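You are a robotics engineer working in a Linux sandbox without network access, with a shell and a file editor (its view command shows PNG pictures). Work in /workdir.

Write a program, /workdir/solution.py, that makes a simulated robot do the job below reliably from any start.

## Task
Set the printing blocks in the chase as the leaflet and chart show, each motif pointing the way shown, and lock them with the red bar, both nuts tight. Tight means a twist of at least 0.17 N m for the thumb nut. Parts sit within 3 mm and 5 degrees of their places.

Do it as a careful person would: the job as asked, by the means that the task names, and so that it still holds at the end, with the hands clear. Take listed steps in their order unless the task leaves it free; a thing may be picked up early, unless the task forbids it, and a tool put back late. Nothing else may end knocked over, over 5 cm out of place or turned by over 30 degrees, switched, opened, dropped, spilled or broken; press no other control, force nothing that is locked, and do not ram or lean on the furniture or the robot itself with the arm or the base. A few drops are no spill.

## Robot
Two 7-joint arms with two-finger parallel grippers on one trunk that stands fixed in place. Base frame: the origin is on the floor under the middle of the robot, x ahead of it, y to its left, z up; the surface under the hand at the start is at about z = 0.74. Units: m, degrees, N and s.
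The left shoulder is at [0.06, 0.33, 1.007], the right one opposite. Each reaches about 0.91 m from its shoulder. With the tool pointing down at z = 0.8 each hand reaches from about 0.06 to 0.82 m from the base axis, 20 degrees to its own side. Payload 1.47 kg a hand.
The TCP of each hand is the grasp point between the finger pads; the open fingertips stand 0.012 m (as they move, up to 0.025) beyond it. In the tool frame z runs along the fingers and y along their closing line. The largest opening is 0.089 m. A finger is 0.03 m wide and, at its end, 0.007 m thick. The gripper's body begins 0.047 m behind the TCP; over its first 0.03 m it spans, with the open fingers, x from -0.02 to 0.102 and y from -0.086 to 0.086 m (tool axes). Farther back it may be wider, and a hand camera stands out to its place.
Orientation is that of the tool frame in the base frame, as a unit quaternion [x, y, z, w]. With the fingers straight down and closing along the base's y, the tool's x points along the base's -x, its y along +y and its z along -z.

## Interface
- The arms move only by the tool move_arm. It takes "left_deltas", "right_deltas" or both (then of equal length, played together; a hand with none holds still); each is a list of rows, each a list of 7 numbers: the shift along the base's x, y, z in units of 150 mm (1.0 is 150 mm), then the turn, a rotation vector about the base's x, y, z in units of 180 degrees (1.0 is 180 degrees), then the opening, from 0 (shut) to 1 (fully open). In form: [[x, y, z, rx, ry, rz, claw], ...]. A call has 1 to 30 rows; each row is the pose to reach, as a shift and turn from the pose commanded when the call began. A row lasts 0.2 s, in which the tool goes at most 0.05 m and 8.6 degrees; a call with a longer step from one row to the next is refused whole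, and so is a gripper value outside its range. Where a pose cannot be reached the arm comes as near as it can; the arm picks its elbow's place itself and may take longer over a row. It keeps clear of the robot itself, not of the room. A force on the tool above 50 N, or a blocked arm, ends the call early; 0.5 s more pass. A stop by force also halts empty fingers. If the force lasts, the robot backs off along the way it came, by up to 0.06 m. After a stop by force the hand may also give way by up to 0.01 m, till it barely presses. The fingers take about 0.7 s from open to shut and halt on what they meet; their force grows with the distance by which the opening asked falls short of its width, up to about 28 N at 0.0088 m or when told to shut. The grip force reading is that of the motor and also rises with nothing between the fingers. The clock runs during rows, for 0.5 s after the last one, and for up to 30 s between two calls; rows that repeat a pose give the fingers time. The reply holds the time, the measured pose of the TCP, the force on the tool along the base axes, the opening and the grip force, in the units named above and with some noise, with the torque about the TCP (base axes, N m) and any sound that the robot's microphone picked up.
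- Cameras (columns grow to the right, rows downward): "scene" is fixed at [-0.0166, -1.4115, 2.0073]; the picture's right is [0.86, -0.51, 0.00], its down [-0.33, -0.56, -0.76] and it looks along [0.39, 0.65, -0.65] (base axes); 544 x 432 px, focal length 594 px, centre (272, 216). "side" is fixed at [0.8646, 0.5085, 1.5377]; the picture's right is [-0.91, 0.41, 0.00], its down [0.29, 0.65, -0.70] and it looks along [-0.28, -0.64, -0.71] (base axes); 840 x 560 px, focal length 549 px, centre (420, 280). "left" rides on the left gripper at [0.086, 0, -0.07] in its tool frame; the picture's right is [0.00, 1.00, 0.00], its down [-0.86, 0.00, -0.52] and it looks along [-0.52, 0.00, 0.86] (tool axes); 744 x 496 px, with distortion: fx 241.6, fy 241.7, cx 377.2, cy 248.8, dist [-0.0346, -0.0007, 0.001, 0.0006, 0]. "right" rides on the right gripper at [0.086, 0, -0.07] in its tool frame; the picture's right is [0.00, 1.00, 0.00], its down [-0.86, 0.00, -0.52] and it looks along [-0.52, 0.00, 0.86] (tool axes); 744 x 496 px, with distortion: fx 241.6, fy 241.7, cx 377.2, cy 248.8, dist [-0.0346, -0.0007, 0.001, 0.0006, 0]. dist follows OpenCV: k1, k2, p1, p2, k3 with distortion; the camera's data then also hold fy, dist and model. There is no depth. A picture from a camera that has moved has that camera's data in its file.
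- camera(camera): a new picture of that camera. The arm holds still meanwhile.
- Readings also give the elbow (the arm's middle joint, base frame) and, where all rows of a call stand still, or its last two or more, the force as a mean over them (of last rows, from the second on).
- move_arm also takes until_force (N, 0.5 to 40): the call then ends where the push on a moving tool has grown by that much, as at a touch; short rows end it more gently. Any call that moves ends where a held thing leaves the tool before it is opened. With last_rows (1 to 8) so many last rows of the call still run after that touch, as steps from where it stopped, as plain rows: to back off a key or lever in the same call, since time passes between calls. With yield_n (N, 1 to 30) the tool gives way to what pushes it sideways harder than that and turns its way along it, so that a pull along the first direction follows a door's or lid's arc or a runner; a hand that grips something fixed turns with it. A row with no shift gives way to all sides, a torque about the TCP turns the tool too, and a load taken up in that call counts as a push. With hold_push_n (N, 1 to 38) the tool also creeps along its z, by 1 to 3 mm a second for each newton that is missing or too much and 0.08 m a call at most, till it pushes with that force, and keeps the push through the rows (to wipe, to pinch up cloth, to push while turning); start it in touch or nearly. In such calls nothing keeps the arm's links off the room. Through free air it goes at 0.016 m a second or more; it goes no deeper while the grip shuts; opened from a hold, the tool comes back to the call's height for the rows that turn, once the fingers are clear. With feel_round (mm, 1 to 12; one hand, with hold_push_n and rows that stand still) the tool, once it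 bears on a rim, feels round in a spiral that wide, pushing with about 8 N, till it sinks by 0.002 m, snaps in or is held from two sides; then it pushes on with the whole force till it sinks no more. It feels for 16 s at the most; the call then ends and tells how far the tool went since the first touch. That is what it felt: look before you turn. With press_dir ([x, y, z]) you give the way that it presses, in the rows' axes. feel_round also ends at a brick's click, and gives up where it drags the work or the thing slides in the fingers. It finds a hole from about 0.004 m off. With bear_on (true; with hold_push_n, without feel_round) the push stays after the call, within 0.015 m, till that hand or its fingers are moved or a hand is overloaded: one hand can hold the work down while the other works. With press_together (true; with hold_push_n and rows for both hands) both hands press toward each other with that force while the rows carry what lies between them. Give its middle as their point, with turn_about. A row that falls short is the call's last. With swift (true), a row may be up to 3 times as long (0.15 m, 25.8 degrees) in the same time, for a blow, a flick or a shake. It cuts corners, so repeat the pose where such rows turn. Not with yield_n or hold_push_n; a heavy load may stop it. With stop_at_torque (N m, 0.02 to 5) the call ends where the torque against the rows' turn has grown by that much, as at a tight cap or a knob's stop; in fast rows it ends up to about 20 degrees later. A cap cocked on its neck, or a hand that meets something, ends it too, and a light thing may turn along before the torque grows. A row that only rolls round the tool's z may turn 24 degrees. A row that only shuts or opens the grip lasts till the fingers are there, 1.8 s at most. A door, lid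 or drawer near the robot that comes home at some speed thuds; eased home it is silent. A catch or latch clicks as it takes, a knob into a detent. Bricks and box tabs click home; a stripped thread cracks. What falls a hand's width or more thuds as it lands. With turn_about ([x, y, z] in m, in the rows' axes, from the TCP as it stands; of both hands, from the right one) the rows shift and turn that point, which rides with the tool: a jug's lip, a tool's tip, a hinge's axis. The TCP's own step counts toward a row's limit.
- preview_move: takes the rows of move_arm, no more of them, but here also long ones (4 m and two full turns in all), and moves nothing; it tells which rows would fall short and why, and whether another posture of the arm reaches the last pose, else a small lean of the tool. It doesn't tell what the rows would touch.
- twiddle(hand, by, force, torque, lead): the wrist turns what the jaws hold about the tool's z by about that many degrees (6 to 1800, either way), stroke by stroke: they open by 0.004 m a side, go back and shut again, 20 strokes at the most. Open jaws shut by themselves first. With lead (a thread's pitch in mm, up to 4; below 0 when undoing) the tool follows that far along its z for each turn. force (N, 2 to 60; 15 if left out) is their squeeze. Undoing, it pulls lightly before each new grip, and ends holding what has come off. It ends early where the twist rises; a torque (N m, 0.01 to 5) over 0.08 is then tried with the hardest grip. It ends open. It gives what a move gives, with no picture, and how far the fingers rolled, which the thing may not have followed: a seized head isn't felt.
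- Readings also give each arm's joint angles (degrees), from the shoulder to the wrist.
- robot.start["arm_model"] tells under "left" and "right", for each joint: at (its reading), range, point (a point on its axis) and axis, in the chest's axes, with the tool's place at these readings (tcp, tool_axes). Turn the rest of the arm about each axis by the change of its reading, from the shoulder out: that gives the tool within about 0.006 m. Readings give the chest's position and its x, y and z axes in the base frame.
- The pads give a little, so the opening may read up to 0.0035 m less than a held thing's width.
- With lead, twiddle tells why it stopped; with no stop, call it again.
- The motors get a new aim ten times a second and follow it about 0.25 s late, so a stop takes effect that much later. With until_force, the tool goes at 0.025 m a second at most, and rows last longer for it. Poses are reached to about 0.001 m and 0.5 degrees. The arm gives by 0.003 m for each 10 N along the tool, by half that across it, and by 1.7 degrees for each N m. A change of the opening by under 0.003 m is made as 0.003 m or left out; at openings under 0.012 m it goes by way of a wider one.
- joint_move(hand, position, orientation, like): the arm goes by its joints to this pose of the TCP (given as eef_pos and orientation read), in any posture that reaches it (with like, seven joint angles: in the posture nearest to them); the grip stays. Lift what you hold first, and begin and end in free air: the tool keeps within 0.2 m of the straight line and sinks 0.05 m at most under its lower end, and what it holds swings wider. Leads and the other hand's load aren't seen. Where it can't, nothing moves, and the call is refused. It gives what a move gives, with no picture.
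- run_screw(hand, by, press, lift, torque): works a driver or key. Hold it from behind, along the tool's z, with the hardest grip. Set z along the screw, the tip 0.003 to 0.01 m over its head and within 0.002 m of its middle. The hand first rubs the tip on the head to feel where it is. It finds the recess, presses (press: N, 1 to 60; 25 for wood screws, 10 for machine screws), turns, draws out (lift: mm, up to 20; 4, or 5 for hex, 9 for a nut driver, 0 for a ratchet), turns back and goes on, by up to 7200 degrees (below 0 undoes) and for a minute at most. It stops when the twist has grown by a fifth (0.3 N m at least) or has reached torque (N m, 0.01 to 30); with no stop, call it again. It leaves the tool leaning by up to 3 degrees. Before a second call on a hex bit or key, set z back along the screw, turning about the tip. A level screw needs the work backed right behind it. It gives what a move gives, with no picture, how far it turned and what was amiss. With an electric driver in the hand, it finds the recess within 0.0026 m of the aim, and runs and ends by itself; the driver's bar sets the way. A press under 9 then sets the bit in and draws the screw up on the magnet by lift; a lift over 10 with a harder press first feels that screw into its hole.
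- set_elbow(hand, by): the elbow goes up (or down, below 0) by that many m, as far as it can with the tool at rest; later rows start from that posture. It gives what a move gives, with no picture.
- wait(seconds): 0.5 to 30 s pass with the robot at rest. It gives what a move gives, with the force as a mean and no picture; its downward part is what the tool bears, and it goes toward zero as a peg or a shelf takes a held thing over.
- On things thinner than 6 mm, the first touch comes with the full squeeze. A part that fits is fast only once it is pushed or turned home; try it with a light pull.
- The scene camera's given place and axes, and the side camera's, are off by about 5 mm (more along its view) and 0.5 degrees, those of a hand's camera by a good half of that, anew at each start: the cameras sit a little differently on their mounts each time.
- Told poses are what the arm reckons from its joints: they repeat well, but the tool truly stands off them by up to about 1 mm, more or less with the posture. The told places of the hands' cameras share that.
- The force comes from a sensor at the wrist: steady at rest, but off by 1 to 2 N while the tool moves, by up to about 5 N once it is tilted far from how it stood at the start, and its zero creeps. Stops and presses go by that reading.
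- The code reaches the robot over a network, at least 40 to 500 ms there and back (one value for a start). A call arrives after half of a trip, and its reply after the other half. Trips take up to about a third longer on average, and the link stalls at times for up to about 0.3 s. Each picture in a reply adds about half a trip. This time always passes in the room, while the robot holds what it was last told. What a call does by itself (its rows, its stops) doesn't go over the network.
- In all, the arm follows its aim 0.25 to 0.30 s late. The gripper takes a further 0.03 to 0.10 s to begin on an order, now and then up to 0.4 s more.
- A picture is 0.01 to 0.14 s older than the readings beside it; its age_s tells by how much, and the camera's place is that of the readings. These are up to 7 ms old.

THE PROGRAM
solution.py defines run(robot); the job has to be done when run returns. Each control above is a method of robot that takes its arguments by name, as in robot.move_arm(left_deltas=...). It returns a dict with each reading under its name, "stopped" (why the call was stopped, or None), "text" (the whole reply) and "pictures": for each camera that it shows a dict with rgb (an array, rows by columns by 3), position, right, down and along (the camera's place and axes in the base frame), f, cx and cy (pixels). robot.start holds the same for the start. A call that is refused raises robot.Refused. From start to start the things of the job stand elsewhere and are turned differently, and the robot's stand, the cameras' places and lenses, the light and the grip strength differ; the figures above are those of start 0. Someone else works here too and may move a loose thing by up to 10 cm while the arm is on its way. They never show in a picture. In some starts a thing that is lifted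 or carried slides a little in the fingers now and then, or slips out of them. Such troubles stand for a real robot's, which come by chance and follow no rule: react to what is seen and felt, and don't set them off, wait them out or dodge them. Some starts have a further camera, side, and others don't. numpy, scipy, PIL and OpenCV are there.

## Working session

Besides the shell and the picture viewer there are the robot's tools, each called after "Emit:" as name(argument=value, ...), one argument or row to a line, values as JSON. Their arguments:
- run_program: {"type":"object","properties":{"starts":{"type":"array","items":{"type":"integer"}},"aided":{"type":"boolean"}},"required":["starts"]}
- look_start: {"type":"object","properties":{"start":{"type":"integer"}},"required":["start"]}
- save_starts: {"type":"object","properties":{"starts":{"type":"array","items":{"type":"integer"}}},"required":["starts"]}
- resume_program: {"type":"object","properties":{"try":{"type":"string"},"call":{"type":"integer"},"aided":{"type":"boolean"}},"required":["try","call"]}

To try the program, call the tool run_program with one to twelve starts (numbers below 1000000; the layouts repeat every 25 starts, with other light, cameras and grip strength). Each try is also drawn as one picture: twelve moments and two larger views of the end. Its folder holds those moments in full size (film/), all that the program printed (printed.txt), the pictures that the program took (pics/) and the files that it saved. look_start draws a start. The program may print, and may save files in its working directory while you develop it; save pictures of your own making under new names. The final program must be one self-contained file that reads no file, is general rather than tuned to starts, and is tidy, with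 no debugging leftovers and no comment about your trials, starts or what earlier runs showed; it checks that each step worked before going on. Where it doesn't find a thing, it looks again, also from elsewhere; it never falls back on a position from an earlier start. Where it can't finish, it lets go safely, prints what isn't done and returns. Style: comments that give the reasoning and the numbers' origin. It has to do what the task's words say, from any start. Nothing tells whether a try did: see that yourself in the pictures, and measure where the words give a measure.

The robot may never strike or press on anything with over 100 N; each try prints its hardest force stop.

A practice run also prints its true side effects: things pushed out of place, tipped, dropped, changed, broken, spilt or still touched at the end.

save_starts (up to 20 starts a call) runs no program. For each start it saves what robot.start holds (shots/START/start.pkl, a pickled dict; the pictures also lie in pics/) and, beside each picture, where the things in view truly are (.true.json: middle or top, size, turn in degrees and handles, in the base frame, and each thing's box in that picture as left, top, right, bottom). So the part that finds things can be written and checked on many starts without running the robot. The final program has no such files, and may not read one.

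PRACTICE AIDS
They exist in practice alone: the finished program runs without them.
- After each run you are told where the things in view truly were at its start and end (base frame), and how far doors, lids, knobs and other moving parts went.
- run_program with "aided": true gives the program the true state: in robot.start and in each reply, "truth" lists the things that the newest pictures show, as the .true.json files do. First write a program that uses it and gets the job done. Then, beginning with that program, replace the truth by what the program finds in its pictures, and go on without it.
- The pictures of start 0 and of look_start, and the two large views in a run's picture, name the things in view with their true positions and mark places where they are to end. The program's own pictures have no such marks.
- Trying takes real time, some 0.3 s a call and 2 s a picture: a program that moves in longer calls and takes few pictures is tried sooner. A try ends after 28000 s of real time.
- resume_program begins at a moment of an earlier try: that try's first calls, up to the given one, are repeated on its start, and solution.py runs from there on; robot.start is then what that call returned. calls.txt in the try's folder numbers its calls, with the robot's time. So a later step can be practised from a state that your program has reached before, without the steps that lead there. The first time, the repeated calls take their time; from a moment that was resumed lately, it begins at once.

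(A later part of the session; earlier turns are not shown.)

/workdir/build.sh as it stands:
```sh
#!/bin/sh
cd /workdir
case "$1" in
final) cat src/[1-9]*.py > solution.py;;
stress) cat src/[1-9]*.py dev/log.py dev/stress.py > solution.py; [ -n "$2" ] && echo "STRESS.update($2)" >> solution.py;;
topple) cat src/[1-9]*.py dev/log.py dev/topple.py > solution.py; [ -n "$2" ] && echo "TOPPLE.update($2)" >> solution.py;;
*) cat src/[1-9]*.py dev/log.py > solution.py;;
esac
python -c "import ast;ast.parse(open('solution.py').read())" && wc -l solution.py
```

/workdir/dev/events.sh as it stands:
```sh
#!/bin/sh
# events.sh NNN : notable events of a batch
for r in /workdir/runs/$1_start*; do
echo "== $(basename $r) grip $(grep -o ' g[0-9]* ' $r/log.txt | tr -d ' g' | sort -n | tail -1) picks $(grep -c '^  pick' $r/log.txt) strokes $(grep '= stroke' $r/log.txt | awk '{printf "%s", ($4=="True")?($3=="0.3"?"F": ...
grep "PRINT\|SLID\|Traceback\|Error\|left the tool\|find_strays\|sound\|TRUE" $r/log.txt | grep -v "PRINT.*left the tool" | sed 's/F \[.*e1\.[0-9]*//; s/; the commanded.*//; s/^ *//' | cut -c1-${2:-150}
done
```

Emit:
run_program(
  starts=[59,60,61,62,63,64],
)

```text
start 59: the program ran to its end; ended at 998 s after 556 calls; force stops 0; side effects: none; picture: runs/025_start59/film.png
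truly, at the start (base frame, m): flower block middle [0.574, 0.265, 0.752], turned 133.0 degrees; leaf block middle [0.369, 0.077, 0.752], turned -66.0 degrees; tulip block middle [0.813, -0.279, 0.752], turned -100.0 degrees; half spacer middle [0.506, 0.217, 0.748], turned -14.0 degrees; tulip block middle [0.664, 0.136, 0.752], turned 93.0 degrees; flower block middle [0.578, -0.561, 0.752], turned 1.0 degrees; leaf block middle [0.717, 0.264, 0.752], turned -104.0 degrees; flower block middle [0.625, -0.313, 0.752], turned -7.0 degrees; leaf block middle [0.506, -0.338, 0.752], turned -23.0 degrees; tulip block middle [0.687, 0.199, 0.752], turned -95.0 degrees; half spacer middle [0.389, -0.332, 0.748], turned 38.0 degrees; tulip block middle [0.416, -0.222, 0.752], turned -133.0 degrees; flower block middle [0.733, -0.268, 0.752], turned 132.0 degrees; leaf block middle [0.465, -0.092, 0.752], turned 72.0 degrees; locking bar middle [0.801, -0.092, 0.751], turned -95.0 degrees; thumb nut middle [0.513, 0.14, 0.746], turned -124.0 degrees
truly, at the end (base frame, m): flower block middle [0.68, -0.006, 0.76], turned -180.0 degrees; leaf block middle [0.64, -0.13, 0.76], turned -90.0 degrees; tulip block middle [0.66, -0.192, 0.76], turned 90.0 degrees; half spacer middle [0.69, -0.069, 0.756], turned -90.0 degrees; tulip block middle [0.66, -0.069, 0.76], turned 90.0 degrees; flower block middle [0.62, -0.193, 0.76], turned 0.0 degrees; leaf block middle [0.64, -0.007, 0.76], turned -90.0 degrees; flower block middle [0.68, -0.13, 0.76], turned 0.0 degrees; leaf block middle [0.58, -0.192, 0.76], turned 90.0 degrees; tulip block middle [0.6, -0.007, 0.76], turned -90.0 degrees; half spacer middle [0.69, -0.192, 0.756], turned 90.0 degrees; tulip block middle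 [0.6, -0.13, 0.76], turned -90.0 degrees; flower block middle [0.62, -0.068, 0.76], turned 90.0 degrees; leaf block middle [0.58, -0.068, 0.76], turned 90.0 degrees; locking bar middle [0.543, -0.099, 0.759], turned -90.0 degrees; thumb nut middle [0.522, -0.015, 0.764], turned -127.0 degrees
the spacer of column 2: stopped in row 6 (right hand): the held thing left the tool; the commanded pose is now the measured one
the tulip of column 4: stopped in row 12 (right hand): the held thing left the tool; the commanded pose is now the measured one
Done.

start 60: the program ran to its end; ended at 1074 s after 606 calls; force stops 0; side effects: none; picture: runs/025_start60/film.png
truly, at the start (base frame, m): flower block middle [0.758, 0.256, 0.752], turned -47.0 degrees; leaf block middle [0.686, 0.192, 0.752], turned 16.0 degrees; tulip block middle [0.348, -0.328, 0.752], turned -15.0 degrees; half spacer middle [0.616, 0.29, 0.748], turned 101.0 degrees; tulip block middle [0.707, 0.466, 0.752], turned -155.0 degrees; flower block middle [0.569, -0.183, 0.752], turned -24.0 degrees; leaf block middle [0.747, 0.107, 0.752], turned 174.0 degrees; flower block middle [0.343, -0.164, 0.752], turned -52.0 degrees; leaf block middle [0.811, -0.308, 0.752], turned 12.0 degrees; tulip block middle [0.352, 0.32, 0.752], turned -86.0 degrees; half spacer middle [0.539, -0.407, 0.748], turned 87.0 degrees; tulip block middle [0.475, -0.102, 0.752], turned 116.0 degrees; flower block middle [0.652, -0.262, 0.752], turned 102.0 degrees; leaf block middle [0.453, 0.128, 0.752], turned 30.0 degrees; locking bar middle [0.78, -0.095, 0.751], turned -78.0 degrees; thumb nut middle [0.581, 0.369, 0.746], turned 146.0 degrees
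truly, at the end (base frame, m): flower block middle [0.68, 0.094, 0.76], turned 0.0 degrees; leaf block middle [0.64, 0.093, 0.76], turned -90.0 degrees; tulip block middle [0.66, -0.093, 0.76], turned 90.0 degrees; half spacer middle [0.69, 0.031, 0.756], turned 90.0 degrees; tulip block middle [0.6, 0.094, 0.76], turned -90.0 degrees; flower block middle [0.68, -0.03, 0.76], turned 0.0 degrees; leaf block middle [0.64, -0.03, 0.76], turned -90.0 degrees; flower block middle [0.62, 0.031, 0.76], turned 0.0 degrees; leaf block middle [0.58, -0.093, 0.76], turned 90.0 degrees; tulip block middle [0.6, -0.031, 0.76], turned -90.0 degrees; half spacer middle [0.69, -0.092, 0.756], turned -90.0 degrees; tulip block middle [0.66, 0.031, 0.76], turned 90.0 degrees; flower block middle [0.62, -0.092, 0.76], turned 90.0 degrees; leaf block middle [0.58, 0.031, 0.76], turned 90.0 degrees; locking bar middle [0.543, 0.001, 0.759], turned -90.0 degrees; thumb nut middle [0.522, 0.085, 0.764], turned 75.0 degrees
the leaf of column 2: stopped in row 13 (left hand): the held thing left the tool; the commanded pose is now the measured one
the left nut: stopped in row 7 (left hand): the held thing left the tool; the commanded pose is now the measured one
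Done.

start 61: the program ran to its end; ended at 966 s after 533 calls; force stops 0; side effects: none; picture: runs/025_start61/film.png
truly, at the start (base frame, m): flower block middle [0.706, 0.155, 0.752], turned 119.0 degrees; leaf block middle [0.798, 0.104, 0.752], turned 35.0 degrees; tulip block middle [0.333, -0.313, 0.752], turned 109.0 degrees; half spacer middle [0.579, 0.163, 0.748], turned 56.0 degrees; tulip block middle [0.559, 0.277, 0.752], turned 49.0 degrees; flower block middle [0.427, -0.232, 0.752], turned 130.0 degrees; leaf block middle [0.679, 0.055, 0.752], turned 157.0 degrees; flower block middle [0.634, -0.487, 0.752], turned 34.0 degrees; leaf block middle [0.708, -0.271, 0.752], turned 69.0 degrees; tulip block middle [0.513, 0.072, 0.752], turned 75.0 degrees; half spacer middle [0.559, -0.275, 0.748], turned 136.0 degrees; tulip block middle [0.782, -0.298, 0.752], turned 152.0 degrees; flower block middle [0.571, -0.366, 0.752], turned 96.0 degrees; leaf block middle [0.757, 0.258, 0.752], turned -15.0 degrees; locking bar middle [0.778, -0.078, 0.751], turned -87.0 degrees; thumb nut middle [0.676, 0.248, 0.746], turned -151.0 degrees
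truly, at the end (base frame, m): flower block middle [0.68, -0.007, 0.76], turned 0.0 degrees; leaf block middle [0.579, -0.193, 0.76], turned 90.0 degrees; tulip block middle [0.6, -0.131, 0.76], turned -90.0 degrees; half spacer middle [0.69, -0.069, 0.756], turned 90.0 degrees; tulip block middle [0.66, -0.069, 0.76], turned 90.0 degrees; flower block middle [0.62, -0.069, 0.76], turned -180.0 degrees; leaf block middle [0.64, -0.131, 0.76], turned -90.0 degrees; flower block middle [0.62, -0.193, 0.76], turned 89.0 degrees; leaf block middle [0.58, -0.068, 0.76], turned 90.0 degrees; tulip block middle [0.6, -0.006, 0.76], turned -90.0 degrees; half spacer middle [0.69, -0.192, 0.756], turned -90.0 degrees; tulip block middle [0.66, -0.192, 0.76], turned 90.0 degrees; flower block middle [0.68, -0.13, 0.76], turned 90.0 degrees; leaf block middle [0.64, -0.007, 0.76], turned -90.0 degrees; locking bar middle [0.542, -0.1, 0.759], turned -90.0 degrees; thumb nut middle [0.522, -0.015, 0.764], turned -156.0 degrees
the tulip of column 3: stopped in row 5 (left hand): the held thing left the tool; the commanded pose is now the measured one
Done.

start 62: the program ran to its end; ended at 1043 s after 616 calls; force stops 0; side effects: none; picture: runs/025_start62/film.png
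truly, at the start (base frame, m): flower block middle [0.752, 0.169, 0.752], turned -100.0 degrees; leaf block middle [0.619, 0.329, 0.752], turned 4.0 degrees; tulip block middle [0.435, -0.462, 0.752], turned -14.0 degrees; half spacer middle [0.446, 0.188, 0.748], turned 122.0 degrees; tulip block middle [0.768, 0.249, 0.752], turned 17.0 degrees; flower block middle [0.461, -0.381, 0.752], turned -167.0 degrees; leaf block middle [0.673, 0.132, 0.752], turned -85.0 degrees; flower block middle [0.643, -0.372, 0.752], turned -21.0 degrees; leaf block middle [0.568, -0.488, 0.752], turned -123.0 degrees; tulip block middle [0.526, 0.169, 0.752], turned -108.0 degrees; half spacer middle [0.418, -0.244, 0.748], turned 43.0 degrees; tulip block middle [0.568, -0.294, 0.752], turned -56.0 degrees; flower block middle [0.341, -0.236, 0.752], turned -96.0 degrees; leaf block middle [0.365, -0.036, 0.752], turned 104.0 degrees; locking bar middle [0.781, -0.144, 0.751], turned -91.0 degrees; thumb nut middle [0.59, 0.133, 0.746], turned -118.0 degrees
truly, at the end (base frame, m): flower block middle [0.68, -0.007, 0.76], turned -90.0 degrees; leaf block middle [0.64, -0.007, 0.76], turned -90.0 degrees; tulip block middle [0.66, -0.192, 0.76], turned 90.0 degrees; half spacer middle [0.69, -0.068, 0.756], turned 90.0 degrees; tulip block middle [0.66, -0.069, 0.76], turned 90.0 degrees; flower block middle [0.62, -0.193, 0.76], turned -180.0 degrees; leaf block middle [0.58, -0.193, 0.76], turned 90.0 degrees; flower block middle [0.68, -0.131, 0.76], turned 0.0 degrees; leaf block middle [0.64, -0.131, 0.76], turned -90.0 degrees; tulip block middle [0.6, -0.007, 0.76], turned -90.0 degrees; half spacer middle [0.69, -0.193, 0.756], turned 90.0 degrees; tulip block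 middle [0.6, -0.13, 0.76], turned -90.0 degrees; flower block middle [0.62, -0.069, 0.76], turned 0.0 degrees; leaf block middle [0.58, -0.069, 0.76], turned 90.0 degrees; locking bar middle [0.543, -0.099, 0.759], turned -90.0 degrees; thumb nut middle [0.522, -0.015, 0.764], turned -108.0 degrees
the spacer of column 4: stopped in row 9 (right hand): the held thing left the tool; the commanded pose is now the measured one
the bar: the fingers met something beside the bar
the right nut: stopped in row 13 (right hand): the held thing left the tool; the commanded pose is now the measured one
Done.

start 63: the program ran to its end; ended at 1062 s after 576 calls; force stops 0; side effects: none; picture: runs/025_start63/film.png
truly, at the start (base frame, m): flower block middle [0.704, 0.228, 0.752], turned 95.0 degrees; leaf block middle [0.696, 0.394, 0.752], turned 157.0 degrees; tulip block middle [0.351, -0.103, 0.752], turned -80.0 degrees; half spacer middle [0.818, 0.12, 0.748], turned -5.0 degrees; tulip block middle [0.537, 0.243, 0.752], turned -116.0 degrees; flower block middle [0.517, -0.496, 0.752], turned -144.0 degrees; leaf block middle [0.499, 0.316, 0.752], turned 27.0 degrees; flower block middle [0.725, -0.271, 0.752], turned 154.0 degrees; leaf block middle [0.459, 0.037, 0.752], turned 95.0 degrees; tulip block middle [0.476, 0.149, 0.752], turned -130.0 degrees; half spacer middle [0.715, -0.176, 0.748], turned -4.0 degrees; tulip block middle [0.637, -0.294, 0.752], turned 59.0 degrees; flower block middle [0.396, -0.244, 0.752], turned -174.0 degrees; leaf block middle [0.802, 0.247, 0.752], turned 66.0 degrees; locking bar middle [0.804, -0.027, 0.751], turned -88.0 degrees; thumb nut middle [0.632, 0.325, 0.746], turned -57.0 degrees
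truly, at the end (base frame, m): flower block middle [0.68, 0.093, 0.76], turned 90.0 degrees; leaf block middle [0.64, 0.093, 0.76], turned -90.0 degrees; tulip block middle [0.6, -0.031, 0.76], turned -90.0 degrees; half spacer middle [0.69, -0.093, 0.756], turned -90.0 degrees; tulip block middle [0.6, 0.093, 0.76], turned -90.0 degrees; flower block middle [0.62, -0.093, 0.76], turned -90.0 degrees; leaf block middle [0.58, 0.031, 0.76], turned 90.0 degrees; flower block middle [0.68, -0.031, 0.76], turned -180.0 degrees; leaf block middle [0.64, -0.031, 0.76], turned -90.0 degrees; tulip block middle [0.66, 0.031, 0.76], turned 90.0 degrees; half spacer middle [0.69, 0.031, 0.756], turned 90.0 degrees; tulip block middle [0.66, -0.093, 0.76], turned 90.0 degrees; flower block middle [0.62, 0.031, 0.76], turned 180.0 degrees; leaf block middle [0.58, -0.093, 0.76], turned 90.0 degrees; locking bar middle [0.543, 0.0, 0.759], turned -90.0 degrees; thumb nut middle [0.522, 0.085, 0.764], turned -52.0 degrees
the tulip of column 1: stopped in row 6 (left hand): the held thing left the tool; the commanded pose is now the measured one
the left nut: stopped in row 5 (left hand): the held thing left the tool; the commanded pose is now the measured one
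Done.

start 64: the program ran to its end; ended at 1013 s after 533 calls; force stops 0; side effects: none; picture: runs/025_start64/film.png
truly, at the start (base frame, m): flower block middle [0.533, 0.291, 0.752], turned 55.0 degrees; leaf block middle [0.49, 0.392, 0.752], turned -55.0 degrees; tulip block middle [0.767, -0.471, 0.752], turned 134.0 degrees; half spacer middle [0.803, 0.302, 0.748], turned -93.0 degrees; tulip block middle [0.663, 0.324, 0.752], turned 59.0 degrees; flower block middle [0.531, -0.274, 0.752], turned -63.0 degrees; leaf block middle [0.39, 0.109, 0.752], turned -152.0 degrees; flower block middle [0.773, -0.259, 0.752], turned 50.0 degrees; leaf block middle [0.691, -0.178, 0.752], turned -1.0 degrees; tulip block middle [0.462, 0.216, 0.752], turned -171.0 degrees; half spacer middle [0.654, -0.277, 0.748], turned 22.0 degrees; tulip block middle [0.434, -0.022, 0.752], turned 102.0 degrees; flower block middle [0.678, -0.361, 0.752], turned 102.0 degrees; leaf block middle [0.654, 0.226, 0.752], turned -5.0 degrees; locking bar middle [0.792, 0.012, 0.751], turned -86.0 degrees; thumb nut middle [0.577, 0.197, 0.746], turned 146.0 degrees
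truly, at the end (base frame, m): flower block middle [0.68, 0.094, 0.76], turned 90.0 degrees; leaf block middle [0.64, 0.093, 0.76], turned -90.0 degrees; tulip block middle [0.66, -0.092, 0.76], turned 90.0 degrees; half spacer middle [0.69, -0.092, 0.756], turned -90.0 degrees; tulip block middle [0.66, 0.031, 0.76], turned 90.0 degrees; flower block middle [0.62, 0.032, 0.76], turned -90.0 degrees; leaf block middle [0.58, 0.032, 0.76], turned 90.0 degrees; flower block middle [0.62, -0.093, 0.76], turned 0.0 degrees; leaf block middle [0.58, -0.093, 0.76], turned 90.0 degrees; tulip block middle [0.6, 0.093, 0.76], turned -90.0 degrees; half spacer middle [0.69, 0.032, 0.756], turned 90.0 degrees; tulip block middle [0.6, -0.031, 0.76], turned -90.0 degrees; flower block middle [0.68, -0.031, 0.76], turned 90.0 degrees; leaf block middle [0.64, -0.031, 0.76], turned -90.0 degrees; locking bar middle [0.542, 0.001, 0.759], turned -90.0 degrees; thumb nut middle [0.522, 0.085, 0.764], turned 143.0 degrees
the leaf of column 3: stopped in row 9 (left hand): the held thing left the tool; the commanded pose is now the measured one
Done.
```

```bash
cd /workdir; dev/events.sh 025 130 | grep -v "SLID\|find_strays\|left the tool"; c() { sed 's/ tz.*e1\.[0-9]*//; s/; the commanded.*//; s/^ *//' | cut -c1-200; }; grep -B9 -A1 "PRINT the bar" runs/025_start62/log.txt | c;  grep "= find_loose\|= find_strays" runs/025_start62/log.txt | grep -o "ba([^)]*)[0-9.]*" | tr '\n' ' '; for s in 60 62 63; do echo; grep -A200 "PRINT the .* nut" runs/025_start$s/log.txt | grep "= find_\|next_move" | head -4 | c; done
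```

```text
== 025_start59 grip 22 picks 20 strokes .............TfffT.............TfffT
PRINT Done.
== 025_start60 grip 29 picks 19 strokes .............TfFfT.............TfffT
PRINT Done.
== 025_start61 grip 29 picks 19 strokes .............TFFFT.............TfFfT
PRINT Done.
== 025_start62 grip 28 picks 20 strokes .............TfFfT.............TFFfT
PRINT the bar: the fingers met something beside the bar
PRINT Done.
== 025_start63 grip 27 picks 19 strokes .............TfffT.............TfffT
PRINT Done.
== 025_start64 grip 29 picks 19 strokes .............TfffT.............TfffT
PRINT Done.
= next_move direct True cost 1.9 right bar(762.2 -143.1 739.6 y-0.5 t0.0) lean 8 width 60 drop (523.3 -98.9 748.0 y-0.0 t0.0) 0.0s
pick bar(762.2 -143.1 739.6 y-0.5 t0.0) 
.331 569s move r [502.5 -168.6 870.0] h0.1 o68.0 g0 F [0.2, 0.1, -0.3]  
.332 571s join r [688.1 -162.4 869.9] h-0.5 o68.0 g0 F [0.1, 0.1, -0.1]  
.333 573s move r [762.5 -143.7 819.3] h-0.6 o68.0 g0 F [0.0, 0.2, 0.0]  
[shot 74 right call 334 ]
fit bar [74] pre 0.93 score 1.00 (761.6 -143.5 739.5 y-0.5 t0.0) d [-0.6 -0.4 -0. ]
.335 577s move r [762.2 -143.4 781.9] h-0.4 o68.0 g1 F [-0.8, -0.6, 2.2] uf stopped in row 17 (right hand): the force on the tool changed by as much as was asked
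= descend 7.8 0.0s
PRINT the bar: the fingers met something beside the bar
get_clear
ba(762,-143,739 t0)0.94 ba(762,-143,740 t0)0.95 ba(762,-143,740 t0)0.95 ba(764,-76,740 t0)0.95 
= find_loose [] nu(583,344,739 t0)0.58 nu(626,-342,739 t0)0.65 1.5s
= next_move direct True cost -0.4 left nut(583.2 344.3 739.4 y-0.5 t0.0) lean 0 width 25 drop (523.9 86.9 758.0 y-59.8 t0.0) 1.1s
= next_move direct True cost 1.0 right nut(625.7 -342.5 738.9 y-0.5 t0.0) lean 0 width 25 drop (524.3 -83.1 758.0 y60.2 t0.0) 1.0s

= find_loose [] nu(588,-313,737 t0)0.66 1.3s
= next_move direct True cost 1.3 right nut(588.2 -313.1 737.2 y-0.5 t0.0) lean 0 width 25 drop (523.2 -183.9 758.0 y-0.0 t0.0) 1.0s

= find_loose [] nu(647,365,737 t0)0.73 nu(536,-175,739 t0)0.84 1.4s
= next_move direct True cost 0.1 left nut(646.6 365.2 737.1 y-0.5 t0.0) lean 0 width 25 drop (522.9 85.8 758.0 y-60.0 t0.0) 1.1s
= next_move direct True cost 0.6 left nut(536.2 -175.4 739.1 y-0.5 t0.0) lean 0 width 25 drop (523.0 -84.2 758.0 y0.0 t0.0) 1.1s
```

```bash
cd /workdir; cp -r src backup/src_009; ./build.sh final; awk '{ if (length($0) > 110) print NR": "$0 }' solution.py; grep -n -i -w "start\|starts\|trial\|trials\|try\|tries\|run\|runs\|earlier\|debug\|truth\|open\|todo" solution.py | grep "#\|\"\"\"" | cut -c1-170; grep -n "print(\|open(\|import " solution.py; grep -n " $" solution.py | head; sed -n '/def put_in/,/def push_home/p;/def tighten/,/def proofread/p' solution.py
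```

```text
1579 solution.py
233:    fingers = Shape(top=0, symmetry=360, spacing=1)     # wide open, in the tool's frame
701:    """Poses from start to end that turn round z by `yaw`; a row may turn by 8.6 degrees."""
881:        """Grip afresh at `start` and turn clockwise. Returns whether the twist reached `torque`."""
907:FINGER_GAP = 4 * MM         # between each open finger and the part
1463:        """Run the nut down its stud and nip it up. Returns whether it then resists as it should."""
1535:        """Put back what is still in the fingers, open them and lift the hand."""
12:import contextlib
13:import copy
14:import functools
15:import itertools
16:from collections import Counter, namedtuple
18:import cv2
19:import numpy as np
20:from scipy import ndimage, optimize
21:from scipy.spatial import Delaunay
22:from scipy.spatial.transform import Rotation
1563:                print(f"{place.name}: {mishap}")
1575:        print("Not done: " + "; ".join(undone) if undone else "Done.")
    def put_in(self, part, grip, drop, place):
        """Put the held part in at its place, by way of `drop`."""
        hand, table = self.hand, self.table
        inside = inv(table.chase.T) @ raised(drop, NUT_TRAVEL * (place.kind == "nut"))
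        # A part that misses stands on a rim, 8 mm or more too high. It gets a second look, and
        # is then tried beside: the chamfers take up 1.2 mm, so steps of 1.8 mm miss nothing.
        for back, aside in ((0, 0), (0, 0), (2, 1.8), (2, -1.8)):
            view, held = self.bring(part, grip, drop)
            chase = self.see_chase(view, [held])
            in_hand = inv(view.tool) @ held.T
            seat = chase.T @ pose(-back * MM * (place.kind in LANE_PARTS), aside * MM) @ inside @ inv(in_hand)
            high = hand.descend(seat, beyond=3 * MM) > SHORT
            # A nut that stands on its stud's tip is only 3 mm too high, so it is always felt in.
            if place.kind == "nut" or (place.kind == "bar" and high):
                hand.play([hand.aim] * 3, trust=1, feel_round=4, hold_push_n=6, press_dir=[0, 0, -1])
                high = hand.T[2, 3] - seat[2, 3] > 3.5 * MM
            if not high:
                break
            hand.lift()
        else:
            raise Mishap(f"{place.name} doesn't go in")
        short = place.T[0, 3] - (inv(chase.T) @ seat @ in_hand)[0, 3]
        if place.kind in LANE_PARTS and short < 10 * MM:
            hand.move((0, 0, 1.5 * MM))         # just off the floor, so that only its neighbour stops it
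            hand.push((short + 2 * MM) * chase.T[:3, 0])
            inside = shifted(inside, (min((inv(chase.T) @ hand.T @ in_hand - inside)[0, 3], short), 0, 0))
        part.T = table.chase.T @ inside
        self.let_go()

    def push_home(self, part, place):
    def tighten(self, nut, place):
        """Run the nut down its stud and nip it up. Returns whether it then resists as it should."""
        hand = self.hand
        stud = self.see_chase(hand.look(), [nut]).T @ place.T
        # The fingertips stay 3 mm over the bar, so that only the nut resists them.
        start = tool_pose(raised(stud, 3 * MM + tip_reach(25 * MM))[:3, 3], hand.bearing(stud) + STROKE / 2)
        hand.asked = 25 * MM + 2 * FINGER_GAP
        hand.swing(raised(start, HOVER))
        if hand.descend(start) > SHORT:
            raise Mishap(f"the fingers met something beside {place.name}")
        # Six turns take 14 strokes. At about 0.2 N m the pads begin to ride over the knurls,
        # and each further stroke adds a little.
        for _ in range(20):
            if hand.stroke(start, TIGHT):
                break
        for _ in range(3):
            hand.stroke(start, FIRM)
        tight = any(hand.stroke(start, TIGHT) for _ in range(5))
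        hand.lift()
        nut.T = self.table.chase.T @ place.T
        return tight

    # The order of work ------------------------------------------------------------------------

    def settle(self, part, place):
        """Bring home a part that is in its lane or on its stud, and check it."""
        tight = place.kind != "nut" or self.tighten(part, place)
        x, y = self.offset(part, place)
        for _ in range(3):
            if place.kind in LANE_PARTS and x < -2 and abs(y) < 3:
                self.push_home(part, place)
                x, y = self.offset(part, place)
        # The rails or the studs hold a part to 0.5 mm, and what follows it closes a small gap.
        # A picture can be 3 mm out; a part that has missed its place is much farther off.
        if max(abs(x), abs(y)) > 4.5:
            raise Mishap(f"{place.name} doesn't sit in its place")
        self.table.loose.remove(part)
        self.table.placed[place.name] = part
        if not tight:
            self.faults.append(f"{place.name} may not be tight")

    def proofread(self):
```

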